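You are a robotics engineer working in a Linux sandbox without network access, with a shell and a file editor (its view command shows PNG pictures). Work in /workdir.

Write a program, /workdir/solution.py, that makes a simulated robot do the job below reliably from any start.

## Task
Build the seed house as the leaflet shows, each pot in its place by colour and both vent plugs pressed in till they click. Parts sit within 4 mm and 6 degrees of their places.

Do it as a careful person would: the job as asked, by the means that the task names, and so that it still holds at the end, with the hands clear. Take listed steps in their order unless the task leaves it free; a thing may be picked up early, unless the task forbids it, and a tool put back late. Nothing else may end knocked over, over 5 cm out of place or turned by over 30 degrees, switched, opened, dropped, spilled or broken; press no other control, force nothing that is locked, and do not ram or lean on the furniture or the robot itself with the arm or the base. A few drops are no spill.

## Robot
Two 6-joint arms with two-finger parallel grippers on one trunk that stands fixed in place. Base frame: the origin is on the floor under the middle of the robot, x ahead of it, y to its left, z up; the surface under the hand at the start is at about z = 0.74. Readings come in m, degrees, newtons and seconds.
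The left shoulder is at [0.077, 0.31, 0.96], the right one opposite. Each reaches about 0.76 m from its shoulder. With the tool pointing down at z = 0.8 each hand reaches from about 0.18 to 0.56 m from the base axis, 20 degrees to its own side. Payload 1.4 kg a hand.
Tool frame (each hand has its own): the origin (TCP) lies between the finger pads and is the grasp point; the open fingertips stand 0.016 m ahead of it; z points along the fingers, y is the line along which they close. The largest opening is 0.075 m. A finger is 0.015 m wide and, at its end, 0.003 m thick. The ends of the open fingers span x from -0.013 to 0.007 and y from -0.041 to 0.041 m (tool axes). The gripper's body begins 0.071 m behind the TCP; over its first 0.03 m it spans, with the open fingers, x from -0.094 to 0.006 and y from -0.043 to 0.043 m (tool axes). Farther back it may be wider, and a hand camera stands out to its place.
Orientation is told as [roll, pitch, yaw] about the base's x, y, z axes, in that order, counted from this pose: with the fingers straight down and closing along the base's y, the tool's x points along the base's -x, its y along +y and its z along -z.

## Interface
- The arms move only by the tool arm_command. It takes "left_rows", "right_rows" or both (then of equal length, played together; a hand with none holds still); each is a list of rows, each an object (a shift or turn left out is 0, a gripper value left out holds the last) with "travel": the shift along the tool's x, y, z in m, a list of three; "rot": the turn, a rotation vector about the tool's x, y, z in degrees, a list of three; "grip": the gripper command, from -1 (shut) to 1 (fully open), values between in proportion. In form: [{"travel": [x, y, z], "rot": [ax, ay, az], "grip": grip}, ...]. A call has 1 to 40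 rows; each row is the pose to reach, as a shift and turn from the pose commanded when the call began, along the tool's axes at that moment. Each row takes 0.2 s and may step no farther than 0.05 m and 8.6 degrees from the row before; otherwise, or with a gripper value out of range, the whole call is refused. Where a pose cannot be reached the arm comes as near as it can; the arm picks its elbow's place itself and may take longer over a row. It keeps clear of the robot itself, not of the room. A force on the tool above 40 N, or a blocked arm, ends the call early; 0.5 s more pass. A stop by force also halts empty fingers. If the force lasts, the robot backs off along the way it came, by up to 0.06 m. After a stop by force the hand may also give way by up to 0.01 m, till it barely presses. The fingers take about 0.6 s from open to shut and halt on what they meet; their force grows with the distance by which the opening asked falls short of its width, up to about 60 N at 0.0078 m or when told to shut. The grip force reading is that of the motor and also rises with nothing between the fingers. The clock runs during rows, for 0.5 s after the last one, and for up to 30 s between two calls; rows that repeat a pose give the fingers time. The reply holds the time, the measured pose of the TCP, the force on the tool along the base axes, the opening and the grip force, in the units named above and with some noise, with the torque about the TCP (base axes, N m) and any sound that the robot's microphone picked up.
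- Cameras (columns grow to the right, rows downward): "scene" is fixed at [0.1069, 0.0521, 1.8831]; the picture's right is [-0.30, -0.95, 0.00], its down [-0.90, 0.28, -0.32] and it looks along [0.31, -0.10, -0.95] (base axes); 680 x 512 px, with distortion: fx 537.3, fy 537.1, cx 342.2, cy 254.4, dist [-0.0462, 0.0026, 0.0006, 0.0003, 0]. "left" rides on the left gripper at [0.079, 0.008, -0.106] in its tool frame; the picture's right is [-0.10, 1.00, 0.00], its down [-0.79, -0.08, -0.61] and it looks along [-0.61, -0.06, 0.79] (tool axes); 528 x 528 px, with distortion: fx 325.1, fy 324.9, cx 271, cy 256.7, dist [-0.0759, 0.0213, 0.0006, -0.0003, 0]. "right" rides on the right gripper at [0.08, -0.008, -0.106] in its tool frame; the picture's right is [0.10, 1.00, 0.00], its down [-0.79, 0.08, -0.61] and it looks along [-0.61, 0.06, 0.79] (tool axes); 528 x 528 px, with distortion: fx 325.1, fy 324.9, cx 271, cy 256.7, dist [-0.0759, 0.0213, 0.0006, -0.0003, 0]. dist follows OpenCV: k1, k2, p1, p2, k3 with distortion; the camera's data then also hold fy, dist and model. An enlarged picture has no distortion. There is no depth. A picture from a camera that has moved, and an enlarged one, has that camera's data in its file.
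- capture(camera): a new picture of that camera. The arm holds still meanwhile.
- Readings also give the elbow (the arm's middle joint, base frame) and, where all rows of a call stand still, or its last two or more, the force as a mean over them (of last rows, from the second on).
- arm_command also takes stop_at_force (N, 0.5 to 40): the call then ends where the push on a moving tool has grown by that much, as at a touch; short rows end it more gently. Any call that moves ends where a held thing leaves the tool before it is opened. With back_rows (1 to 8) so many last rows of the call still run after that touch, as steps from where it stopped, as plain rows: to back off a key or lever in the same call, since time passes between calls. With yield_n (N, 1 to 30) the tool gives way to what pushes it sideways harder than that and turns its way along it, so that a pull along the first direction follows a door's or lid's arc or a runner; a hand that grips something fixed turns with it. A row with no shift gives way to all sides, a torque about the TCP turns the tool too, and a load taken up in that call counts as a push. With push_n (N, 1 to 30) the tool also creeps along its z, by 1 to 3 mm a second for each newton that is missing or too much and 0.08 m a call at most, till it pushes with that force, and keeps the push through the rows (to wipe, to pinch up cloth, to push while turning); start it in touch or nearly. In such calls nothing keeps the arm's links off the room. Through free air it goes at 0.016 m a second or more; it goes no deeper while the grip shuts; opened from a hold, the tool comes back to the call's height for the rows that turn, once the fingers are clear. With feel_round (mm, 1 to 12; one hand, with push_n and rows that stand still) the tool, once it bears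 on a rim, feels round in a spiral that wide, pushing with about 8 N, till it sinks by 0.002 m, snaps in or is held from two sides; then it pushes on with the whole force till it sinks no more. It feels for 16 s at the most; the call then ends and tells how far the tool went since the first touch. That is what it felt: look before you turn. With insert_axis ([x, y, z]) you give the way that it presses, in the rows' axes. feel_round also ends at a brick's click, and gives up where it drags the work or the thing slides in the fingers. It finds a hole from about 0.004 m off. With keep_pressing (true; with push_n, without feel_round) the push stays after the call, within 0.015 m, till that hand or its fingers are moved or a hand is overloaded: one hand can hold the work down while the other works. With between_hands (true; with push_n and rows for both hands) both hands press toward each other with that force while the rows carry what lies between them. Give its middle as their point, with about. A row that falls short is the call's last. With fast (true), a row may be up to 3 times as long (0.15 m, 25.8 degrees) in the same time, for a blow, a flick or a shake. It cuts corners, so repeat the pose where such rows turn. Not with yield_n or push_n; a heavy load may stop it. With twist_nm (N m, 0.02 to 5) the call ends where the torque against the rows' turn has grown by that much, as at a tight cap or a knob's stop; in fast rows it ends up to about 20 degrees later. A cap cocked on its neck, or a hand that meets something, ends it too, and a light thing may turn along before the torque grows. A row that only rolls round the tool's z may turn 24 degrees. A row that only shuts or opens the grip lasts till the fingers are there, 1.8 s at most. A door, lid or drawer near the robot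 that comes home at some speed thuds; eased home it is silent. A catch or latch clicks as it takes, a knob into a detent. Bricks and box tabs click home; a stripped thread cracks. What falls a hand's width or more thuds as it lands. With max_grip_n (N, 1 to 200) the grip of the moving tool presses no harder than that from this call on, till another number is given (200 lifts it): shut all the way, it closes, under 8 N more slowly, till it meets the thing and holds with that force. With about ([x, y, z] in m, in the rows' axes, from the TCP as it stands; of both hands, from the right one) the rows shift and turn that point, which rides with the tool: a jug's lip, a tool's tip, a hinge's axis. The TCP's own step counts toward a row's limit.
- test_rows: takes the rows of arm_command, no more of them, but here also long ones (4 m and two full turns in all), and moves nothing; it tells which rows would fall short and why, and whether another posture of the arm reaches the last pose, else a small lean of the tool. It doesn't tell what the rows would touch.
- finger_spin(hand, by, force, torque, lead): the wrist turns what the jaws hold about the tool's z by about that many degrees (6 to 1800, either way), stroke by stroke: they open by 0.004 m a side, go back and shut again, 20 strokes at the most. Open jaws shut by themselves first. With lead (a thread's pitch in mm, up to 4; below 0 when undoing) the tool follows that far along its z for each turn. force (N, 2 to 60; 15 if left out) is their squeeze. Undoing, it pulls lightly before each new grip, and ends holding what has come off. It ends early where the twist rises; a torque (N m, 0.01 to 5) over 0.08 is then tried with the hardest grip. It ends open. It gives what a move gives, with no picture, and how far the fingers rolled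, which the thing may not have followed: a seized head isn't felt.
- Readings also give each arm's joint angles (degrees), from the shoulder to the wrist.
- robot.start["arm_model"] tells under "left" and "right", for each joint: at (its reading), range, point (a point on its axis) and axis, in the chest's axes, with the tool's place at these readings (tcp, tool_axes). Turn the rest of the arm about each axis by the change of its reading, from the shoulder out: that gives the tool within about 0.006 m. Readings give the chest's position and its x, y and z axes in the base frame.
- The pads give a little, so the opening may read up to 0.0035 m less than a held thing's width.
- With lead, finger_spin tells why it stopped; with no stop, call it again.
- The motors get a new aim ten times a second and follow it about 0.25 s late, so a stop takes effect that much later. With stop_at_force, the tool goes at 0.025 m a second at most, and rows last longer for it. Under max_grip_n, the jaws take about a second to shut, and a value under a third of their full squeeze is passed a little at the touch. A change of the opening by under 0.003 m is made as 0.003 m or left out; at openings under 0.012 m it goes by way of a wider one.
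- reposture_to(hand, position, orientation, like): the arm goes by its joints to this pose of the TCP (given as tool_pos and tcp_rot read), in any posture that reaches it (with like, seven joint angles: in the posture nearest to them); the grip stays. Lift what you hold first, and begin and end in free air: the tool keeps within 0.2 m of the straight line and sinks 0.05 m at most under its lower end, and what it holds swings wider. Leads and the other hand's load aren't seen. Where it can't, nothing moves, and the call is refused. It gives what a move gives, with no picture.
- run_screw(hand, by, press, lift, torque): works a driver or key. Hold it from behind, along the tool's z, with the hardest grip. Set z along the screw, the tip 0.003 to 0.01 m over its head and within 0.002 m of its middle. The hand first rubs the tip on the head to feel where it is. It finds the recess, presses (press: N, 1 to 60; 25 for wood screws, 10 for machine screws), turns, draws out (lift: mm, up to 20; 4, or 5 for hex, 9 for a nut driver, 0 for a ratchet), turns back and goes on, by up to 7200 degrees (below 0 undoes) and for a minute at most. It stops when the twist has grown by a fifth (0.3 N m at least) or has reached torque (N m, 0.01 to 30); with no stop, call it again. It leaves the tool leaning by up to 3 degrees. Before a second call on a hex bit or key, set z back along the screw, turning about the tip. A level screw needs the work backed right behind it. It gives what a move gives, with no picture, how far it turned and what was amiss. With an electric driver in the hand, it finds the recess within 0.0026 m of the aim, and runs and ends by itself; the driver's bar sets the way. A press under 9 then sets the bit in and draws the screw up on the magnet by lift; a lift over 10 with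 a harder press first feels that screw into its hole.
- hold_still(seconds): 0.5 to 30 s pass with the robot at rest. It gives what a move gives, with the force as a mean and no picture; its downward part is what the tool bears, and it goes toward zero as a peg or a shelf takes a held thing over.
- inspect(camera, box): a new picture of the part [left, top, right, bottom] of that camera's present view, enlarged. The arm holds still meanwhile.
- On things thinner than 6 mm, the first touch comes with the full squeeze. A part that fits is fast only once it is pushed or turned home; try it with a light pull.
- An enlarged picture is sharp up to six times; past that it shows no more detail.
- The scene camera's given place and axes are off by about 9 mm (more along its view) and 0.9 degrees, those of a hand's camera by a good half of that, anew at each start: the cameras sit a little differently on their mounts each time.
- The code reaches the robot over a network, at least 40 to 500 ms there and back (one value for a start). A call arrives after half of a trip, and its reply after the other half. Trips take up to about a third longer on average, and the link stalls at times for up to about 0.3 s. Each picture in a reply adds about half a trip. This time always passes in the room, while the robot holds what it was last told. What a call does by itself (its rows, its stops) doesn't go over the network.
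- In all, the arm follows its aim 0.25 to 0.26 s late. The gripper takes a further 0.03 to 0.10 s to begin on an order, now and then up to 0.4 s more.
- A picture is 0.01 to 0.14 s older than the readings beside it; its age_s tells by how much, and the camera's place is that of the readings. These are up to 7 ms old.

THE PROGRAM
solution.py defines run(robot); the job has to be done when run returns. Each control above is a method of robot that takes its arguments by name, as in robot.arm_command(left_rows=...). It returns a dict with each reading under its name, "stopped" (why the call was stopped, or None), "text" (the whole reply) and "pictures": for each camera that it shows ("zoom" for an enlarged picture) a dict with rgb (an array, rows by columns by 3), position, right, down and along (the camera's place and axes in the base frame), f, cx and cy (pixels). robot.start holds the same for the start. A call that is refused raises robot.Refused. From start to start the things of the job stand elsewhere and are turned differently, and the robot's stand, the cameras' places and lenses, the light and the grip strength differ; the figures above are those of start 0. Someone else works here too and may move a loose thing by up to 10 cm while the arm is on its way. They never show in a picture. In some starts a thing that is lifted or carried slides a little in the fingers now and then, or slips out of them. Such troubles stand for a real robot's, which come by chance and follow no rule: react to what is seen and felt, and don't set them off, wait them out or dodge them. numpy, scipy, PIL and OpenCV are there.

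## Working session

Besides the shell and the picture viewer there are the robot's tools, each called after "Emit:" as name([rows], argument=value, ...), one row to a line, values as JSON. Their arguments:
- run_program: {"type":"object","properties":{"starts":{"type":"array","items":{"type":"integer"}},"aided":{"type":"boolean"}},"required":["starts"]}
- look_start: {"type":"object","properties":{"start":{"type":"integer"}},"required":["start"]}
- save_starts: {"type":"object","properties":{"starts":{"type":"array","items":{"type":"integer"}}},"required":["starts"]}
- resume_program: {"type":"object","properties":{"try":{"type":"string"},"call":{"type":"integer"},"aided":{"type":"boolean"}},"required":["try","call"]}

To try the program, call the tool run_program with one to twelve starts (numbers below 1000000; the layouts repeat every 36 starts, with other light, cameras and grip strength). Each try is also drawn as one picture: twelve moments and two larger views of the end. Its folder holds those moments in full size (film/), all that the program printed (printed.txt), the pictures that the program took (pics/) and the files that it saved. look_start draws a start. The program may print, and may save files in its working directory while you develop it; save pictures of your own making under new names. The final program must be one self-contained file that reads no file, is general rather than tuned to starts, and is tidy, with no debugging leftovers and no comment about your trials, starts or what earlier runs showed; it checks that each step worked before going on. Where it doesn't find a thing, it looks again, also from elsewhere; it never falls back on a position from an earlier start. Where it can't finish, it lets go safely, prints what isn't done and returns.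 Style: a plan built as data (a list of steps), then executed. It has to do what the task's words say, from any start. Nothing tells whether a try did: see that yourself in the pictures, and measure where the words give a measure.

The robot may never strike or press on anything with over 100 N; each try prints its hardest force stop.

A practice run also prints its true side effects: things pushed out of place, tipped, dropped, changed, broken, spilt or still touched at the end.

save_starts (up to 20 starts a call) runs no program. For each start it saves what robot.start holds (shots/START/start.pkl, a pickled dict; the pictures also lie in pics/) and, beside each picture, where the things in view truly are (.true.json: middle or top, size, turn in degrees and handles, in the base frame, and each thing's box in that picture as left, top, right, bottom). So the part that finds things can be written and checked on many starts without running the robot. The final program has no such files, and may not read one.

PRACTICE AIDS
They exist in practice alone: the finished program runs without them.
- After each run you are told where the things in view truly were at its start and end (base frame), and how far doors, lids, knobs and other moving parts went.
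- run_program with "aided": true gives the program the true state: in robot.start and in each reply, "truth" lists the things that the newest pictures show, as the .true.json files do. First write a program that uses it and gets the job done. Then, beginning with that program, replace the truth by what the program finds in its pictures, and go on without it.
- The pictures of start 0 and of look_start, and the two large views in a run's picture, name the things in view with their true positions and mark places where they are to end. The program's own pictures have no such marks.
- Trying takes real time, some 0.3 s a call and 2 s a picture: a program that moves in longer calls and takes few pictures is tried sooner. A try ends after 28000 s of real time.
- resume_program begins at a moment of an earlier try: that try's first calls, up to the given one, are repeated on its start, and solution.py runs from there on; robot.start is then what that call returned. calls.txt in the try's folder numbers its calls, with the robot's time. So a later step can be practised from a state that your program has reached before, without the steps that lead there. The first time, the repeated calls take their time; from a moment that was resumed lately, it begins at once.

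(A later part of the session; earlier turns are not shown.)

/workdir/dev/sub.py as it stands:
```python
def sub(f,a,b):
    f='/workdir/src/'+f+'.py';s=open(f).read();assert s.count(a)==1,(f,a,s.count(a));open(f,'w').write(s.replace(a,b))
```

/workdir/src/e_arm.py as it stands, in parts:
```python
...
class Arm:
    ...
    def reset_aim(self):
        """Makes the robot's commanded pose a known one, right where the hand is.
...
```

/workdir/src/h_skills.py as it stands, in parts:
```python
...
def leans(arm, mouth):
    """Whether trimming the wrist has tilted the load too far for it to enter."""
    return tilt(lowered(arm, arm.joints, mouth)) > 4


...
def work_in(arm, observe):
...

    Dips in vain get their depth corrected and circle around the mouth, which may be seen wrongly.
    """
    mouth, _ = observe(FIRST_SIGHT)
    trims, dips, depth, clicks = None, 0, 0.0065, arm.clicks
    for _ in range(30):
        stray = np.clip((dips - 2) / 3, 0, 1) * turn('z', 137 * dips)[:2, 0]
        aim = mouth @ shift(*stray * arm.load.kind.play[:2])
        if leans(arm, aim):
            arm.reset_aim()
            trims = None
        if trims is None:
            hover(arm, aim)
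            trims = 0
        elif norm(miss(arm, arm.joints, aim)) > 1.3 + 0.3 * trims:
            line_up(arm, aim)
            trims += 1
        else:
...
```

```bash
cd /workdir; cp -r src src_v11; python3 - <<'E'
exec(open('dev/sub.py').read())
sub('h_skills',"        if leans(arm, aim):\n            arm.reset_aim()","        if trims is not None and leans(arm, aim):\n            arm.reset_aim()")
E
grep -n "leans(arm" src/h_skills.py; cat src/a_geometry.py src/b_kinematics.py src/c_shapes.py
```

```text
133:def leans(arm, mouth):
152:        if (level and norm(left) < 0.8 + count / 20) or leans(arm, mouth):
298:        if trims is not None and leans(arm, aim):
"""Build the seed house with a two-armed robot whose joints are soft and badly zeroed."""
import contextlib
import copy
import itertools
from dataclasses import dataclass, field

import cv2
import numpy as np
from scipy.optimize import least_squares, linear_sum_assignment
from scipy.spatial import ConvexHull
from scipy.spatial.transform import Rotation

TABLE = 0.74


class Trouble(Exception):
    """A step did not come off."""


# ---------------------------------------------------------------- geometry (m, degrees)

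def shift(x=0.0, y=0.0, z=0.0):
    """Translation as a 4x4 pose; like all helpers here it also takes arrays."""
    x, y, z = np.broadcast_arrays(x, y, z)
    pose = np.tile(np.eye(4), x.shape + (1, 1))
    pose[..., 0, 3], pose[..., 1, 3], pose[..., 2, 3] = x, y, z
    return pose


def turn(axis, degrees):
    """Rotation about the axis 'x', 'y' or 'z' as a 4x4 pose."""
    angle = np.radians(degrees)
    i, j = {'x': (1, 2), 'y': (2, 0), 'z': (0, 1)}[axis]
    pose = np.tile(np.eye(4), np.shape(angle) + (1, 1))
    pose[..., i, i] = pose[..., j, j] = np.cos(angle)
    pose[..., j, i] = np.sin(angle)
    pose[..., i, j] = -np.sin(angle)
    return pose


def inverse(pose):
    result = np.array(pose)
    result[..., :3, :3] = np.swapaxes(pose[..., :3, :3], -1, -2)
    result[..., :3, 3:] = -result[..., :3, :3] @ pose[..., :3, 3:]
    return result


def apply(pose, points):
    return np.asarray(points) @ np.swapaxes(pose[..., :3, :3], -1, -2) + (
        pose[..., None, :3, 3] if np.ndim(points) > 1 else pose[..., :3, 3])


def twist(vector):
    """Pose from a shift and a rotation vector in radians."""
    vector = np.asarray(vector, float)
    pose = shift(vector[..., 0], vector[..., 1], vector[..., 2])
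    rotation = Rotation.from_rotvec(vector[..., 3:].reshape(-1, 3)).as_matrix()
    pose[..., :3, :3] = rotation.reshape(vector.shape[:-1] + (3, 3))
    return pose


def untwist(pose):
    rotation = Rotation.from_matrix(pose[..., :3, :3].reshape(-1, 3, 3)).as_rotvec()
    return np.concatenate([pose[..., :3, 3], rotation.reshape(pose.shape[:-2] + (3,))], -1)


def adjoint(pose):
    """Carries a small twist from the frame of the pose to the frame it is given in."""
    rotation, place = pose[:3, :3], pose[:3, 3]
    return np.block([[rotation, np.cross(place, rotation.T).T], [np.zeros((3, 3)), rotation]])


def norm(vectors):
    return np.linalg.norm(vectors, axis=-1)


def unit(vectors):
    return vectors / np.maximum(norm(vectors)[..., None], 1e-12)


def heading(pose):
    return np.degrees(np.arctan2(pose[..., 1, 0], pose[..., 0, 0]))


def tilt(pose):
    return np.degrees(np.arccos(np.clip(pose[..., 2, 2], -1, 1)))


def standing(x, y, yaw=0.0, z=TABLE):
    return shift(x, y, z) @ turn('z', yaw)


def spread(across, height, lean, yaw):
    """Covariance of a pose in its own frame, from deviations in m and degrees."""
    return np.diag(np.square([across, across, height, *np.radians([lean, lean, yaw])]))


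# ---------------------------------------------------------------- the arms' build

SIDE = {'left': 1, 'right': -1}
DOWN = turn('y', 180)
UPPER_ARM, FOREARM, ELBOW_RISE, WRIST, HAND, HAND_DROP = 0.264, 0.245, 0.06, 0.074, 0.1663, 0.044
JOINT_LOW = np.array([-110, -85, 20, -88, -88, -118])
JOINT_HIGH = np.array([110, 118, 170, 88, 88, 118])
FRICTION_LAG = np.array([0.23, 0.92, 0.62, 0.54, 0.48, 0.44])
STIFFNESS = np.array([80, 80, 80, 10, 10, 10])  # N m per radian, roughly
OPENING = 0.075


def shoulder(side):
    return np.array([0.06, 0.3 * SIDE[side], 0.96])


def link_frames(root, q):
    """Frames after each joint (swing, shoulder, elbow, pitch, yaw, roll), then the tool's."""
    steps = [shift(*root) @ turn('z', q[..., 0]),
             shift(0.02) @ turn('y', q[..., 1]),
             shift(z=UPPER_ARM) @ turn('y', q[..., 2] - 90),
             shift(FOREARM, 0, ELBOW_RISE) @ turn('y', q[..., 3]),
             shift(WRIST) @ turn('z', q[..., 4]),
             turn('x', q[..., 5]),
             shift(HAND, 0, -HAND_DROP) @ turn('y', 90)]
    return list(itertools.accumulate(steps, np.matmul))


def forward(root, q):
    return link_frames(root, q)[-1]


def backward(root, tool):
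    """Joint angles for a tool pose; out of reach, the elbow's angle runs past its limit."""
    x, y, z = (tool[..., :3, i] for i in range(3))
    wrist = tool[..., :3, 3] - HAND * z - HAND_DROP * x - root
    swing = np.arctan2(wrist[..., 1], wrist[..., 0])
    cos, sin = np.cos(swing), np.sin(swing)
    pitch = np.arctan2(-z[..., 2], z[..., 0] * cos + z[..., 1] * sin)
    out = np.hypot(wrist[..., 0], wrist[..., 1]) - 0.02 - WRIST * np.cos(pitch)
    up = wrist[..., 2] + WRIST * np.sin(pitch)
    far, lower = np.hypot(out, up), np.hypot(FOREARM, ELBOW_RISE)
    bend = np.clip((UPPER_ARM ** 2 + far ** 2 - lower ** 2) / (2 * UPPER_ARM * far), -1, 1)
    rise = np.arctan2(up, out) + np.arccos(bend)
    fore = np.arctan2(ELBOW_RISE, FOREARM) - np.arctan2(up - UPPER_ARM * np.sin(rise),
                                                        out - UPPER_ARM * np.cos(rise))
    top = np.stack([np.sin(pitch) * cos, np.sin(pitch) * sin, np.cos(pitch)], -1)
    beyond = 10 * np.maximum(far - UPPER_ARM - lower, 0)
    return np.degrees(np.stack([
        swing, np.pi / 2 - rise, fore + rise - beyond, pitch - fore,
        np.arcsin(np.clip(z[..., 1] * cos - z[..., 0] * sin, -1, 1)),
        np.arctan2((y * top).sum(-1), -(x * top).sum(-1))], -1))


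def joint_room(q):
    """Degrees left to the nearest joint limit."""
    return np.minimum(q - JOINT_LOW, JOINT_HIGH - q).min(-1)


def gravity_load(q):
    """Rough torques of the arm's own weight on shoulder and elbow."""
    fore = np.radians(q[..., 1] + q[..., 2] - 90)
    elbow = 4.9 * np.cos(fore) + 1.4 * np.sin(fore) + 1.3 * np.cos(fore + np.radians(q[..., 3]))
    return np.stack([elbow + 8.4 * np.sin(np.radians(q[..., 1])), elbow], -1)


# ---------------------------------------------------------------- shapes of the parts

def box(size, x=0.0, y=0.0, z=0.0):
    """Planes of a box whose underside is centred on x, y, z."""
    normals = np.vstack([np.eye(3), -np.eye(3)])
    middle = np.array([x, y, z + size[2] / 2])
    return np.c_[normals, normals @ middle + np.abs(normals) @ size / 2]


def hull(points):
    """Planes of the convex solid around some points."""
    return np.unique(ConvexHull(points).equations.round(7), axis=0) * [1, 1, 1, -1]


def placed(solids, pose, grown=0.0):
    normals = [solid[:, :3] @ pose[:3, :3].T for solid in solids]
    return [np.c_[turned, solid[:, 3] + turned @ pose[:3, 3] + grown]
            for solid, turned in zip(solids, normals)]


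def stroke(start, end, step):
    """Points and directions along a straight edge, clear of its ends."""
    start, end = np.array(start, float), np.array(end, float)
    length = norm(end - start)
    trim = min(0.001, length / 4)
    count = int((length - 2 * trim) / step) + 1
    along = trim + (length - 2 * trim) * (np.arange(count) + 0.5) / count
    way = (end - start) / length
    return np.c_[start + np.outer(along, way), np.tile(way, (count, 1))]


def chain(corners, step):
    return np.vstack([stroke(a, b, step) for a, b in zip(corners, corners[1:])])


def outline(corners, step):
    return chain(corners + corners[:1], step)


def rectangle(length, width, x=0.0, y=0.0, z=0.0):
    return [(x + i * length / 2, y + j * width / 2, z)
            for i, j in ((-1, -1), (1, -1), (1, 1), (-1, 1))]


def box_edges(size, step, x=0.0, y=0.0, z=0.0):
    low, high = rectangle(*size[:2], x, y, z), rectangle(*size[:2], x, y, z + size[2])
    return np.vstack([outline(low, step), outline(high, step)]
                     + [stroke(a, b, step) for a, b in zip(low, high)])


def circle(radius, x=0.0, y=0.0, z=0.0, count=28):
    angles = np.arange(count) * 2 * np.pi / count
    cos, sin = np.cos(angles), np.sin(angles)
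    return np.c_[x + radius * cos, y + radius * sin, z + 0 * cos, -sin, cos, 0 * cos]


@dataclass
class Shape:
    """A kind of part, in a frame at the middle of its underside."""
    edges: np.ndarray  # rows of a point and a direction
    solids: list       # convex pieces that hide what is behind them
    cones: tuple = ()  # round pieces, whose outlines depend on the eye
    green: tuple = ()  # points inside thin green bars, which edges alone easily mistake
    plain: bool = False  # its inner edges hardly show

    def seen_edges(self, eye):
        edges = [self.edges]
        for low_radius, high_radius, low, high in self.cones:
            radius = low_radius + (high_radius - low_radius) * (eye[2] - low) / (high - low)
            cos = radius / max(norm(eye[:2]), 1e-6)
            for side in (-1, 1) if abs(cos) < 0.95 else ():
                angle = np.arctan2(eye[1], eye[0]) + side * np.arccos(cos)
                out = np.array([np.cos(angle), np.sin(angle)])
                edges.append(stroke([*low_radius * out, low], [*high_radius * out, high], 0.003))
        return np.vstack(edges)


def joined(parts):
    """One shape from shapes and their poses."""
    edges = [np.c_[apply(pose, shape.edges[:, :3]), shape.edges[:, 3:] @ pose[:3, :3].T]
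             for shape, pose in parts]
    return Shape(np.vstack(edges), [s for shape, pose in parts for s in placed(shape.solids, pose)])


def round_shape(cones, circles, plain=False):
    """From cut cones (lower and upper radius, lower and upper height) and sharp circles."""
    solids = [hull(np.vstack([circle(r0, z=z0, count=16), circle(r1, z=z1, count=16)])[:, :3])
              for r0, r1, z0, z1 in cones]
    return Shape(np.vstack([circle(r, z=z) for r, z in circles]), solids, cones, plain=plain)


BASE_SIZE = (0.250, 0.190, 0.028)
ROOF_SIZE = (0.238, 0.178, 0.0122)
HANDLE_SIZE = (0.050, 0.014, 0.024)
POST_SIZE = (0.020, 0.020, 0.125)
PANE_THICKNESS, PANE_HEIGHT = 0.003, 0.100
POT_HOLES = [(x, y) for y in (0.032, -0.032) for x in (-0.064, 0.0, 0.064)]
SOCKETS = [(x, y) for y in (0.075, -0.075) for x in (-0.105, 0.105)]
VENTS = [(-0.0675, 0.0), (0.0675, 0.0)]


def base_shape():
    mouth = BASE_SIZE[2] - 0.0009
    edges = [box_edges(BASE_SIZE, 0.007)]
    edges += [circle(0.0198, x, y, mouth, 20) for x, y in POT_HOLES]
    edges += [outline(rectangle(0.0216, 0.0216, x, y, mouth), 0.004) for x, y in SOCKETS]
    return Shape(np.vstack(edges), [box((*BASE_SIZE[:2], mouth))])


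def roof_shape():
    top = ROOF_SIZE[2]
    edges = [box_edges(ROOF_SIZE, 0.007)]
    edges += [outline(rectangle(0.208, 0.042, 0, y, top), 0.007) for y in (-0.043, 0.043)]
    edges += [circle(0.013, x, y, top - 0.0003) for x, y in VENTS]
    return Shape(np.vstack(edges), [box((*ROOF_SIZE[:2], top - 0.0004)), box(HANDLE_SIZE, z=top)])


def post_shape():
    half, groove, core, low, high = 0.010, 0.0021, 0.005, 0.0010, POST_SIZE[2] - 0.0010
    section = [(half, -half), (half, -groove), (core, -groove), (core, groove), (half, groove),
               (half, half)]
    upright = [stroke((half, y, low), (half, y, high), 0.005) for y in (-groove, groove, half)]
    ends = [chain([(x, y, z) for x, y in section], 0.0015) for z in (low, high)]
    side = np.vstack(upright + ends)
    rib = box((half - groove, half - groove, high - low), *[(half + groove) / 2] * 2, low)
    quarters = turn('z', np.arange(4) * 90)
    return Shape(np.vstack([np.c_[apply(q, side[:, :3]), apply(q, side[:, 3:])] for q in quarters]),
                 [box((2 * core, 2 * core, high - low), z=low)]
                 + [placed([rib], quarter)[0] for quarter in quarters])


def pane_shape(length):
    end, top, bar, cut = length / 2, PANE_HEIGHT, 0.009, 0.003
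    rim = [(cut - end, top), (-end, top - cut), (-end, cut), (cut - end, 0), (end - cut, 0),
           (end, cut), (end, top - cut), (end - cut, top)]
    window = [(bar - end, bar), (end - bar, bar), (end - bar, top - bar), (bar - end, top - bar)]
    faces = (-PANE_THICKNESS / 2, PANE_THICKNESS / 2)
    edges = [outline([(x, y, z) for x, z in corners], 0.002)
             for corners in (rim, window) for y in faces]
    solids = [box((length - 2 * cut, PANE_THICKNESS, bar), z=z) for z in (0, top - bar)]
    solids += [box((bar, PANE_THICKNESS, top - 2 * cut), x, z=cut)
               for x in (bar / 2 - end, end - bar / 2)]
    spine = [(side * (end - 0.002), 0, z - 0.002)
             for side, z in ((-1, 0.04), (-1, top), (1, top), (1, 0.04))]
    return Shape(np.vstack(edges), solids, green=chain(spine, 0.005)[:, :3])


def pot_shape():
    return round_shape([(0.0158, 0.0166, 0, 0.002), (0.0166, 0.0205, 0.002, 0.036),
                        (0.022, 0.022, 0.036, 0.046)],
                       [(0.0158, 0), (0.022, 0.036), (0.022, 0.046), (0.0202, 0.046)])


def plug_shape():
    return round_shape([(0.018, 0.018, 0.006, 0.0085), (0.011, 0.011, 0.009, 0.0235)],
                       [(0.018, 0.006), (0.017, 0.009), (0.011, 0.0235), (0.0095, 0.025)], True)


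# A finger, in the tool's axes with y counted outward from its inner face.
FINGER_BACK = [(-0.0355, 0, -0.027), (-0.0251, 0, -0.011), (-0.0174, 0, 0.001), (-0.0093, 0, 0.010),
               (-0.0044, 0, 0.0154)]
FINGER_FRONT = [(0.007, 0.0025, 0.0146), (0.007, 0.0038, 0.007), (0.007, 0.0054, -0.002),
                (0.007, 0.0073, -0.013), (0.007, 0.0132, -0.027)]
FINGER_SLICES = [(0.0152, -0.005, 0.003), (0.001, -0.0174, 0.005), (-0.013, -0.0265, 0.0075),
                 (-0.035, -0.043, 0.016), (-0.050, -0.064, 0.023), (-0.075, -0.094, 0.026)]


def on_fingers(points, opening):
    return [(np.array(points) + [0, opening / 2, 0]) * [1, side, 1] for side in (-1, 1)]


def finger_shape():
    """The outline of the open fingers as the hand's own camera sees it."""
    fingers = on_fingers(FINGER_BACK + FINGER_FRONT, OPENING)
    return Shape(np.vstack([chain(finger, 0.0016) for finger in fingers]), [])


def gripper_solids(opening):
    slices = [[(x, y, z) for x in (back, 0.007) for y in (0, thick)]
              for z, back, thick in FINGER_SLICES]
    pieces = [piece for i, j in ((0, 2), (2, 4), (4, 5))
              for piece in on_fingers(slices[i] + slices[j], opening)]
    return [hull(piece) for piece in pieces] + [box((0.1, 0.09, 0.045), -0.044, 0, -0.101)]


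WRIST_SOLIDS = [box((0.08, 0.08, 0.17), -0.044, 0, -0.27),
                box((0.11, 0.045, 0.045), 0.05, 0, -0.145)]


def hand_balls(opening):
    """Balls (middle, radius) that trace the fingers, the gripper's body and the camera."""
    z, back, thick = np.array(FINGER_SLICES[::-1]).T
    points = [(x, y, level)
              for level in (0.015, 0.008, 0.001, -0.008, -0.018, -0.03, -0.042, -0.055)
              for x in np.linspace(np.interp(level, z, back), 0.007, 3 if level > -0.02 else 5)
              for y in (0, np.interp(level, z, thick))]
    fingers = np.vstack(on_fingers(points, opening))
    body = [(x, y, -0.078, 0.022) for x in (-0.08, -0.044, -0.01) for y in (-0.033, 0, 0.033)]
    stalk = [(x, 0, -0.124, 0.012) for x in (0.005, 0.03, 0.05)] + [(0.077, 0, -0.122, 0.024)]
    wrist = [(-0.044, 0, level, 0.036) for level in (-0.115, -0.145, -0.175)]
    return np.vstack([np.c_[fingers, np.zeros(len(fingers))], body, stalk, wrist])
```

```bash
cd /workdir; cat src/d_vision.py src/e_arm.py
```

```text
# ---------------------------------------------------------------- pictures and edge fitting

LINEAR_LIGHT = (np.arange(256, dtype=np.float32) / 255) ** 2.2
TINTS = {'green': lambda r, g, b: (g > 0.96 * r + 3) & (g > b + 4 + 0.06 * g),
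         'red': lambda r, g, b: (r > 1.9 * g + 15) & (g - b < 0.1 * r),
         'white': lambda r, g, b: np.minimum(r, b) > np.maximum(0.7 * np.maximum(r, g), 60),
         'wood': lambda r, g, b: (r > 1.15 * b) & (g - b > 0.35 * (r - b)) & (r > g)}


class Picture:
    """A picture together with its lens and its camera's pose in the room."""

    def __init__(self, data):
        self.rgb = np.ascontiguousarray(data['rgb'], np.uint8)
        self.size = np.array(self.rgb.shape[1::-1])
        self.focal = np.array([data['f'], data.get('fy', data['f'])])
        self.middle = np.array([data['cx'], data['cy']])
        self.lens = np.array(data.get('dist', np.zeros(5)), float)
        self.pose = shift(*data['position'])
        axes = np.array([data['right'], data['down'], data['along']]).T
        self.pose[:3, :3] = Rotation.from_matrix(axes).as_matrix()
        self.doubt = np.zeros((6, 6))
        self.blinds = []
        self.maps = {}

    def move(self, correction):
        self.pose, self.blinds = correction @ self.pose, placed(self.blinds, correction)

    def project(self, points):
        """Pixels of points in the room; what the lens cannot see lands far outside."""
        local = apply(inverse(self.pose), points)
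        flat = local[..., :2] / np.maximum(local[..., 2:], 1e-6)
        square = (flat ** 2).sum(-1, keepdims=True)
        k1, k2, p1, p2, _ = self.lens
        skew = np.array([p2, p1])
        bent = flat * (1 + k1 * square + k2 * square ** 2 + 2 * (flat @ skew)[..., None])
        return np.where(square < 2.5, (bent + square * skew) * self.focal + self.middle, -1e4)

    def rays(self, pixels):
        matrix = np.diag([*self.focal, 1])
        matrix[:2, 2] = self.middle
        flat = cv2.undistortPoints(np.array(pixels, float).reshape(-1, 1, 2), matrix, self.lens)
        return np.c_[flat[:, 0], np.ones(len(flat))] @ self.pose[:3, :3].T

    def covers(self, pixels, margin=3):
        return ((pixels > margin) & (pixels < self.size - 1 - margin)).all(-1)

    def tint(self, name):
        """A map that is 1 where the picture has this tint, -1 where not, 0 where it cannot tell."""
        if name not in self.maps:
            colour = cv2.GaussianBlur(self.rgb, (0, 0), 0.8).astype(np.float32).transpose(2, 0, 1)
            hits = cv2.dilate(np.uint8(TINTS[name](*colour)), np.ones((3, 3)))
            pixels = np.stack(np.meshgrid(*[np.arange(4, side, 8) for side in self.size]), -1)
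            eye = self.pose[:3, 3]
            blind = hidden(eye, eye + 0.4 * unit(self.rays(pixels)), self.blinds)
            blind = cv2.resize(np.uint8(blind).reshape(pixels.shape[:2]) * 255, self.size)
            self.maps[name] = np.int8(2 * hits - 1.0) * np.pad(blind[1:-1, 1:-1] == 0, 1)
        return self.maps[name]

    def tinted(self, name, points):
        """The values of that map where these points show."""
        cells = np.clip(np.round(self.project(points)), 0, self.size - 1).astype(int)
        return self.tint(name)[cells[..., 1], cells[..., 0]]

    def edge_strength(self, pixels, layers, blur):
        """How strong the edges near these pixels are, in one of eight directions each."""
        scale = max(1, int(blur / 1.4))
        if blur not in self.maps:
            image = self.rgb.astype(np.float32)
            light = image.mean(2, keepdims=True)
            tones = np.dstack([0.8 * (image - light), light]) / np.sqrt(light + 12)
            tones = cv2.GaussianBlur(tones, (0, 0), max(0.7, blur / 2.5))
            right, down = (cv2.Sobel(tones, -1, i, 1 - i) * max(1, blur / 2.5) for i in (1, 0))
            rr, rd, dd = (right * right).sum(2), (right * down).sum(2), (down * down).sum(2)
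            strength, angle = (rr + dd) / (rr + dd + 6), np.arctan2(2 * rd, rr - dd)
            maps = [strength * np.exp(3 * np.cos(angle - np.float32(k * np.pi / 4)) - 3)
                    for k in range(8)]
            maps = np.array([cv2.GaussianBlur(m, (0, 0), blur * 0.8)[::scale, ::scale]
                             for m in maps])
            self.maps[blur] = (maps - 0.7 * maps.mean(0)).astype(np.float16)
        maps = self.maps[blur]
        cells = np.clip(np.round(pixels / scale), 0, np.array(maps.shape[:0:-1]) - 1).astype(int)
        return maps[layers, cells[..., 1], cells[..., 0]] * self.covers(pixels).astype(float)


def sample(image, pixels, method=cv2.INTER_LINEAR):
    pixels = pixels.astype(np.float32)
    return cv2.remap(image, pixels[..., 0], pixels[..., 1], method,
                     borderMode=cv2.BORDER_REPLICATE)


def hidden(eye, points, solids):
    """Which of the points the solids hide from the eye."""
    result = np.zeros(len(points), bool)
    for solid in solids:
        room = solid[:, 3] - solid[:, :3] @ eye
        rate = (points - eye) @ solid[:, :3].T
        cross = room / np.where(np.abs(rate) < 1e-12, 1e-12, rate)
        enter = np.where(rate < -1e-12, cross, 0).max(1)
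        leave = np.where(rate >= -1e-12, cross, 1).min(1)
        result |= (np.maximum(enter, 0) < np.minimum(leave, 1))
    return result


def visible_edges(picture, shape, pose, blinds, margin=3):
    """The edge points that the picture shows, thinned out where they crowd in it."""
    eye = picture.pose[:3, 3]
    edges = shape.seen_edges(apply(inverse(pose), eye))
    edges = edges[picture.covers(picture.project(apply(pose, edges[:, :3])), margin)]
    solids = [*placed(shape.solids, pose, -0.0001), *picture.blinds, *blinds]
    edges = edges[~hidden(eye, apply(pose, edges[:, :3]), solids)]
    cells = np.round(picture.project(apply(pose, edges[:, :3])) / 3)
    return edges[np.diff(cells, axis=0, prepend=-1).any(1)]


def edge_motion(picture, pose, edges):
    """Pixels of edge points, their normals, and how a twist moves them along those."""
    pixels = picture.project(apply(pose, edges[:, :3]))
    along = unit(picture.project(apply(pose, edges[:, :3] + 1e-5 * edges[:, 3:])) - pixels)
    normals = along[:, ::-1] * [-1, 1]
    moved = picture.project(apply(pose @ twist(1e-6 * np.eye(6)), edges[:, :3]))
    return pixels, normals, 1e6 * ((moved - pixels) * normals).sum(-1).T


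def edge_offsets(picture, pixels, normals, reach):
    """How far along its normal each pixel lies from the likeliest edge, and how clear that is."""
    steps = np.arange(-reach - 2, reach + 2.01, 0.5)
    lines = pixels[:, None] + steps[:, None] * normals[:, None]
    beside = normals[:, None, ::-1] * [-1, 1]
    linear = LINEAR_LIGHT[picture.rgb]
    profile = sum(sample(linear, lines + k * beside, cv2.INTER_CUBIC) for k in (-1, 0, 1)) / 3
    change = norm(profile[:, 3:] - profile[:, :-3])
    level = np.maximum(profile[:, 4:-1] + profile[:, 1:-4], 0).mean(2) / 2
    steps = (steps[3:] + steps[:-3])[1:-1] / 2
    before, here, after = change[:, :-2], change[:, 1:-1], change[:, 2:]
    clear = here ** 2 / (here ** 2 + 0.015 * (level + 0.006) ** 1.5)
    clear *= (here >= before) & (here > after)
    rows, peak = np.arange(len(pixels)), np.argmax(clear * np.exp(-(steps / reach) ** 2), 1)
    before, here, after = before[rows, peak], here[rows, peak], after[rows, peak]
    between = (before - after) / np.minimum(before - 2 * here + after, -1e-6) / 4
    return steps[peak] + np.clip(between, -0.25, 0.25), clear[rows, peak]


@dataclass
class Fit:
    pose: np.ndarray
    information: np.ndarray  # what the edges alone tell about a twist of the pose
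    agreement: float         # share of the visible edge points that lie on an edge
    points: int
    good: bool


def search_pose(picture, shape, pose, doubt, blinds, random):
    """Anneals a swarm of poses drawn from the doubt onto the picture's edges."""
    edges = visible_edges(picture, shape, pose, blinds, margin=-20)
    if len(edges) < 12:
        return pose
    edges = edges[random.permutation(len(edges))[:160]]
    _, normals, motion = edge_motion(picture, pose, edges)
    layers = np.round(np.arctan2(normals[:, 1], normals[:, 0]) * 8 / np.pi).astype(int) % 8
    root = np.linalg.cholesky(doubt + 1e-12 * np.eye(6))
    sizes, axes = np.linalg.eigh(root.T @ motion.T @ motion @ root / len(edges))
    root, sizes = root @ axes, np.sqrt(np.maximum(sizes, 1e-6))
    swarm = random.normal(size=(2500 if sizes[-1] > 5 else 600, 6))
    for blur in [blur for blur in (8, 5, 3, 2, 1.3, 1) if blur < max(sizes[-1] / 1.5, 1.5)]:
        for _ in range(2):
            poses = pose @ twist(swarm @ root.T)
            pixels = picture.project(apply(poses, edges[:, :3]))
            score = picture.edge_strength(pixels, layers, blur).mean(1)
            score = score / max(score.max(), 1e-3) - 0.008 * (swarm ** 2).sum(1)
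            if len(shape.green):
                score += 0.3 * picture.tinted('green', apply(poses, shape.green)).mean(1)
            best = swarm[np.argsort(-score)[:40]]
            jitter = random.normal(size=(12, 40, 6)) * np.minimum(0.45 * blur / sizes, 0.4)
            swarm = np.vstack([best, *(best + jitter)])
    return pose @ twist(root @ swarm[0])


def refine_pose(pictures, shape, pose, guess, doubt, blinds):
    """Draws a nearly right pose onto the edges, weighing them against the guess."""
    prior = np.linalg.inv(doubt + 1e-12 * np.eye(6))
    for reach in (3, 3, 2, 2, 1.5, 1.5):
        if reach > 1.5:
            seen = [visible_edges(picture, shape, pose, blinds) for picture in pictures]
        if sum(map(len, seen)) < 12:
            return Fit(guess, np.zeros((6, 6)), 0.0, 0, False)
        rows = []
        for picture, edges in zip(pictures, seen):
            if len(edges):
                pixels, normals, motion = edge_motion(picture, pose, edges)
                zoom = (picture.focal[0] / pictures[0].focal[0]) ** 0.6
                offsets, clear = edge_offsets(picture, pixels, normals, round(2 * reach * zoom) / 2)
                rows.append(np.c_[motion / zoom, offsets / zoom, clear])
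        rows = np.vstack(rows)
        motion, offsets, clear = rows[:, :6], rows[:, 6], rows[:, 7]
        away, step = untwist(inverse(guess) @ pose), np.zeros(6)
        for _ in range(4):
            weights = clear / (1 + ((offsets - motion @ step) / (0.25 * reach)) ** 2) ** 2
            information = motion.T * weights @ motion / 0.7 ** 2
            pull = motion.T @ (weights * offsets) / 0.7 ** 2 - prior @ away
            step = np.linalg.solve(information + prior, pull)
        pose = pose @ twist(step)
    agreement = np.mean((np.abs(offsets - motion @ step) < 0.7) & (clear > 0.4))
    return Fit(pose, information, agreement, len(rows), agreement > (0.32 if shape.plain else 0.42))


def fit_pose(pictures, shape, guess, doubt, blinds=(), tries=4):
    """Fits a shape to pictures taken from one place, searching widely and narrowly in turn."""
    random, fits = np.random.default_rng(0), []
    for width in [1, 0.1, 1, 0.1][:tries]:
        start = search_pose(pictures[0], shape, guess, width * doubt, blinds, random)
        fits.append(refine_pose(pictures, shape, start, guess, doubt, blinds))
        if fits[-1].agreement > 0.72:
            break
    return max(fits, key=lambda fit: fit.agreement * min(fit.points, 40))


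# ---------------------------------------------------------------- one arm: calibration and motion

CAMERA_MOUNT = {'left': twist([0.0794, 0.0078, -0.1063, -0.4965, -0.5476, 1.6028]),
                'right': twist([0.0795, -0.0078, -0.1068, -0.5336, -0.4838, 1.4161])}
# The errors of an arm: joint zeros (6), sag of shoulder and elbow (2), play of the swing joint (1),
# the camera's seat on the hand (6) and the shoulder's place (3).
ERROR_MEAN = np.r_[np.zeros(6), 0.02, 0.19, -0.16, np.zeros(9)]
ERROR_SPREAD = np.r_[0.55, 0.15, 0.2, 2.2, 1.5, 2.6, 0.03, 0.17, 0.05,
                     0.003, 0.003, 0.0056, [0.005] * 3, 0.0012, 0.001, 0.0008]
CAMERA_ERRORS = slice(9, 15)
JOINT_NOISE = np.array([0.06, 0.06, 0.06, 0.08, 0.08, 0.08])


def true_root(side, errors):
    """Where the shoulder seems to be: the tool's place reads true in one posture."""
    posture = np.array([0.6 * SIDE[side], 26.5, 65.3, 88.2, 0, -13.5 * SIDE[side]])
    right, wrong = forward(np.zeros(3), np.array([posture, posture + errors[:6]]))[:, :3, 3]
    return shoulder(side) + [-0.0026, 0.0015 * SIDE[side], -0.0016] + errors[15:] + right - wrong


def true_joints(errors, read, lead=0.0):
    """Where the joints are when they read so; lead (-1 to 1) is the way the swing last went."""
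    joints = read + errors[:6]
    joints[..., 0] += errors[8] * lead
    joints[..., 1:3] += errors[6:8] * (gravity_load(read) - [8.5, 5.2])
    return joints


def stride(first, second):
    """Distance and angle between poses."""
    step = untwist(inverse(first) @ second)
    return norm(step[..., :3]), np.degrees(norm(step[..., 3:]))


class Arm:
    """Moves and looks in true room coordinates, learning its own errors from a landmark."""

    def __init__(self, robot, side):
        self.robot, self.side = robot, side
        self.prior, self.prior_root = ERROR_MEAN.copy(), np.diag(ERROR_SPREAD)
        self.learn(np.zeros(18), np.eye(18))
        self.sightings, self.setbacks, self.clicks = [], [], 0
        self.load, self.in_hand, self.taken_from = None, None, None
        self.lead, self.told = 0.0, None
        self.note(robot.start)
        self.aim = self.read.copy()

    def learn(self, values, doubt):
        """Takes on new errors, given in units of their prior spread."""
        self.errors = self.prior + self.prior_root @ values
        self.error_doubt = self.prior_root @ doubt @ self.prior_root.T
        self.root = true_root(self.side, self.errors)
        self.mount = CAMERA_MOUNT[self.side] @ twist(self.errors[CAMERA_ERRORS])

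    def ask(self, control, **arguments):
        """Calls a control of the robot and listens for a click."""
        reply = getattr(self.robot, control)(**arguments)
        self.clicks += 'snap' in reply.get('heard', '')
        return reply

    def note(self, reply):
        tool = shift(*reply[f'{self.side}_tool_pos'])
        tool[:3, :3] = Rotation.from_euler('xyz', reply[f'{self.side}_tcp_rot'], True).as_matrix()
        self.read = backward(shoulder(self.side), tool @ DOWN)
        self.opening = reply[f'{self.side}_grip_width']
        self.force = np.array(reply[f'{self.side}_force'])

    def tool_at(self, joints):
        return forward(self.root, joints)

    def joints_for(self, tool):
        return backward(self.root, tool)

    @property
    def joints(self):
        return true_joints(self.errors, self.read, self.lead)

    @property
    def tool(self):
        return self.tool_at(self.joints)

    def readings_for(self, joints):
        read = joints - self.errors[:6]
        for _ in range(2):
            read = read + joints - true_joints(self.errors, read)
        return read

    def camera(self, errors, read, lead):
        tool = forward(true_root(self.side, errors), true_joints(errors, read, lead))
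        return tool @ CAMERA_MOUNT[self.side] @ twist(errors[CAMERA_ERRORS])

    def camera_motion(self, read, lead):
        """How the camera's pose changes with each of the errors."""
        pose = self.camera(self.errors, read, lead)
        moved = [self.camera(self.errors + step, read, lead) for step in 1e-5 * np.eye(18)]
        return 1e5 * np.moveaxis(untwist(inverse(pose) @ np.array(moved)), 0, -1)

    def jitter(self):
        """Covariance of the camera's pose that no calibration takes away."""
        poses = self.tool_at(self.joints + np.diag(JOINT_NOISE)) @ self.mount
        steps = untwist(inverse(self.tool @ self.mount) @ poses)
        return steps.T @ steps

    def ignorance(self, joints):
        """How much a landmark seen from these joint angles would tell about the errors."""
        motion = self.camera_motion(joints, 0) / np.array([0.001] * 3 + [0.003] * 3)[:, None]
        return np.linalg.slogdet(np.eye(6) + motion @ self.error_doubt @ motion.swapaxes(-1, -2))[1]

    def look(self, region=None):
        """A picture from the hand, or an enlarged region of it."""
        if region is None:
            picture = Picture(self.ask('capture', camera=self.side)['pictures'][self.side])
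            self.told = picture.pose
        else:
            reply = self.ask('inspect', camera=self.side, box=[float(edge) for edge in region])
            picture = Picture(reply['pictures']['zoom'])
        picture.pose = self.tool @ self.mount @ inverse(self.told) @ picture.pose
        motion = self.camera_motion(self.read, self.lead)
        picture.doubt = motion @ self.error_doubt @ motion.T + self.jitter()
        picture.blinds = placed(gripper_solids(self.opening), self.tool, 0.0015)
        return picture

    def solids(self):
        """What of this arm may hide things from the other hand's camera."""
        frames = link_frames(self.root, self.joints)
        return (placed(gripper_solids(self.opening) + WRIST_SOLIDS, frames[-1], 0.003)
                + placed([box((FOREARM + 0.12, 0.08, 0.09), FOREARM / 2, 0, 0.015)], frames[2]))

    def find_fingers(self, picture):
        """Learns how the camera sits on the hand from the open fingers in its picture."""
        picture.pose, picture.blinds = CAMERA_MOUNT[self.side], []
        carry = adjoint(picture.pose)
        doubt = np.diag(ERROR_SPREAD[CAMERA_ERRORS] ** 2)
        fit = fit_pose([picture], finger_shape(), np.eye(4), carry @ doubt @ carry.T)
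        if fit.agreement < 0.6:
            return False
        doubt = np.linalg.inv(carry.T @ fit.information @ carry + np.linalg.inv(doubt))
        doubt += spread(0.0004, 0.0005, 0.1, 0.1)
        self.prior[CAMERA_ERRORS] = untwist(inverse(fit.pose @ picture.pose) @ picture.pose)
        self.prior_root[CAMERA_ERRORS, CAMERA_ERRORS] = np.linalg.cholesky(doubt)
        self.learn(np.zeros(18), np.eye(18))
        return True

    def sight(self, picture, fit):
        """Notes how the landmark was seen."""
        seen = inverse(picture.pose) @ fit.pose
        carry = adjoint(inverse(seen))
        doubt = (np.linalg.inv(fit.information) * 2 + carry @ self.jitter() @ carry.T
                 + spread(0.0001, 0.0003, 0.1, 0.03))
        weight = np.linalg.inv(np.linalg.cholesky(doubt))
        self.sightings.append((self.read, self.lead, seen, weight))

    def reset_aim(self):
        """Makes the robot's commanded pose a known one, right where the hand is.

        Rows only count from that pose, so that its reckoning drifts without this.
        """
        aim, tool = self.read, forward(shoulder(self.side), self.read)
        angles = Rotation.from_matrix((tool @ DOWN)[:3, :3]).as_euler('xyz', True)
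        with contextlib.suppress(self.robot.Refused):
            self.note(self.ask('reposture_to', hand=self.side, position=tool[:3, 3].tolist(),
                               orientation=angles.tolist()))
            self.aim = aim

    def send(self, aims, opening=None):
        """Plays joint aims as rows, one each 0.2 s."""
        aims = np.vstack([self.aim, aims])
        swing = self.read[0]
        poses = self.tool_at(aims)
        far, angle = stride(poses[:-1], poses[1:])
        pieces = np.ceil(np.maximum(far / 0.047, angle / 8.1) + 1e-9).astype(int)
        aims = np.vstack([np.linspace(a, b, n + 1)[1:] for a, b, n in zip(aims, aims[1:], pieces)])
        grip = {} if opening is None else {'grip': float(np.clip(2 * opening / OPENING - 1, -1, 1))}
        for chunk in np.array_split(aims, (len(aims) + 39) // 40):
            steps = untwist(inverse(self.tool_at(self.aim)) @ self.tool_at(chunk))
            rows = [{'travel': step[:3].tolist(), 'rot': np.degrees(step[3:]).tolist(), **grip}
                    for step in steps]
            reply = self.ask('arm_command', **{f'{self.side}_rows': rows})
            self.note(reply)
            self.aim = chunk[-1]
            if reply['stopped'] or 'out of reach' in reply['text']:
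                self.aim = self.read
                self.reset_aim()
                cause = reply['stopped'] or 'out of reach'
                raise Trouble(f'the {self.side} arm fell short: {cause}')
        if np.abs(aims[:, 0] - swing).max() > 2 * FRICTION_LAG[0]:
            self.lead = np.clip((self.aim[0] - self.read[0]) / 0.15, -1, 1)
        else:
            self.lead = np.clip(self.lead - (self.read[0] - swing) / ERROR_MEAN[8], -1, 1)

    def paced(self, path, speed):
        """Joint angles along a path, one set per row, easing in and out."""
        poses = self.tool_at(path)
        far, angle = stride(poses[:-1], poses[1:])
        cost = np.r_[0, np.cumsum(np.maximum(far, angle * 0.0045) + 1e-9)]
        count = int(cost[-1] / (0.2 * speed)) + 2
        time = np.arange(1, count + 1) / count
        along = cost[-1] * (time - 0.05 * np.sin(2 * np.pi * time))
        return np.stack([np.interp(along, cost, joint) for joint in path.T], 1)

    def leading(self, joints):
        """Aims that run ahead of the wanted joint angles by the lag that friction causes."""
        reads, last = self.readings_for(joints), self.readings_for(self.joints)
        lead, aims = np.clip((self.aim - self.read) / FRICTION_LAG, -1, 1), []
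        for read in reads:
            lead, last = np.clip(lead + (read - last) / 0.12, -1, 1), read
            aims.append(read + lead * (FRICTION_LAG - self.errors[8] * np.eye(6)[0]))
        return np.array(aims)

    def follow(self, paths, speed=0.16, opening=None, rest=1):
        """Runs along joint paths, pausing between them."""
        rows = [self.paced(path, speed) for path in paths]
        rows = [part for leg in rows for part in (leg, leg[-1])] + [rows[-1][-1]] * rest
        self.send(self.leading(np.vstack(rows)), opening)

    def line(self, start, end):
        """Joint path that takes the tool straight from one pose to another."""
        steps = np.linspace(0, 1, 21)[:, None] * untwist(inverse(start) @ end)
        return self.joints_for(start @ twist(steps))

    def slide_to(self, tool, speed=0.06):
        self.follow([self.line(self.tool, tool)], speed, rest=2)

    def set_fingers(self, opening):
        self.send([self.aim] * 2, opening)

    def holds(self):
        return 0.35 * self.load.kind.width < self.opening < self.load.kind.opening - 0.012


def calibrate(arms, landmark):
    """Refits the arms' errors to all their sightings of a thing on the table; returns its pose."""
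    data = [[np.array(column) for column in zip(*arm.sightings)] for arm in arms]

    def stands(values):
        return standing(*(values[-3:] * [0.01, 0.01, 1]))

    def misfit(values):
        rows = [values[:-3]]
        for arm, own, (read, lead, seen, weight) in zip(arms, values[:-3].reshape(-1, 18), data):
            poses = arm.camera(arm.prior + arm.prior_root @ own, read, lead) @ seen
            off = (weight @ untwist(inverse(stands(values)) @ poses)[..., None])[..., 0]
            rows.append((off / (1 + norm(off)[:, None] ** 2 / 30) ** 0.3).ravel())
        return np.concatenate(rows)

    start = np.r_[np.zeros(18 * len(arms)), landmark[:2, 3] / 0.01, heading(landmark)]
    result = least_squares(misfit, start, method='lm', max_nfev=25 * len(start))
    doubt = np.linalg.inv(result.jac.T @ result.jac)
    for index, arm in enumerate(arms):
        own = slice(18 * index, 18 * index + 18)
        arm.learn(result.x[own], doubt[own, own])
    return stands(result.x)
```

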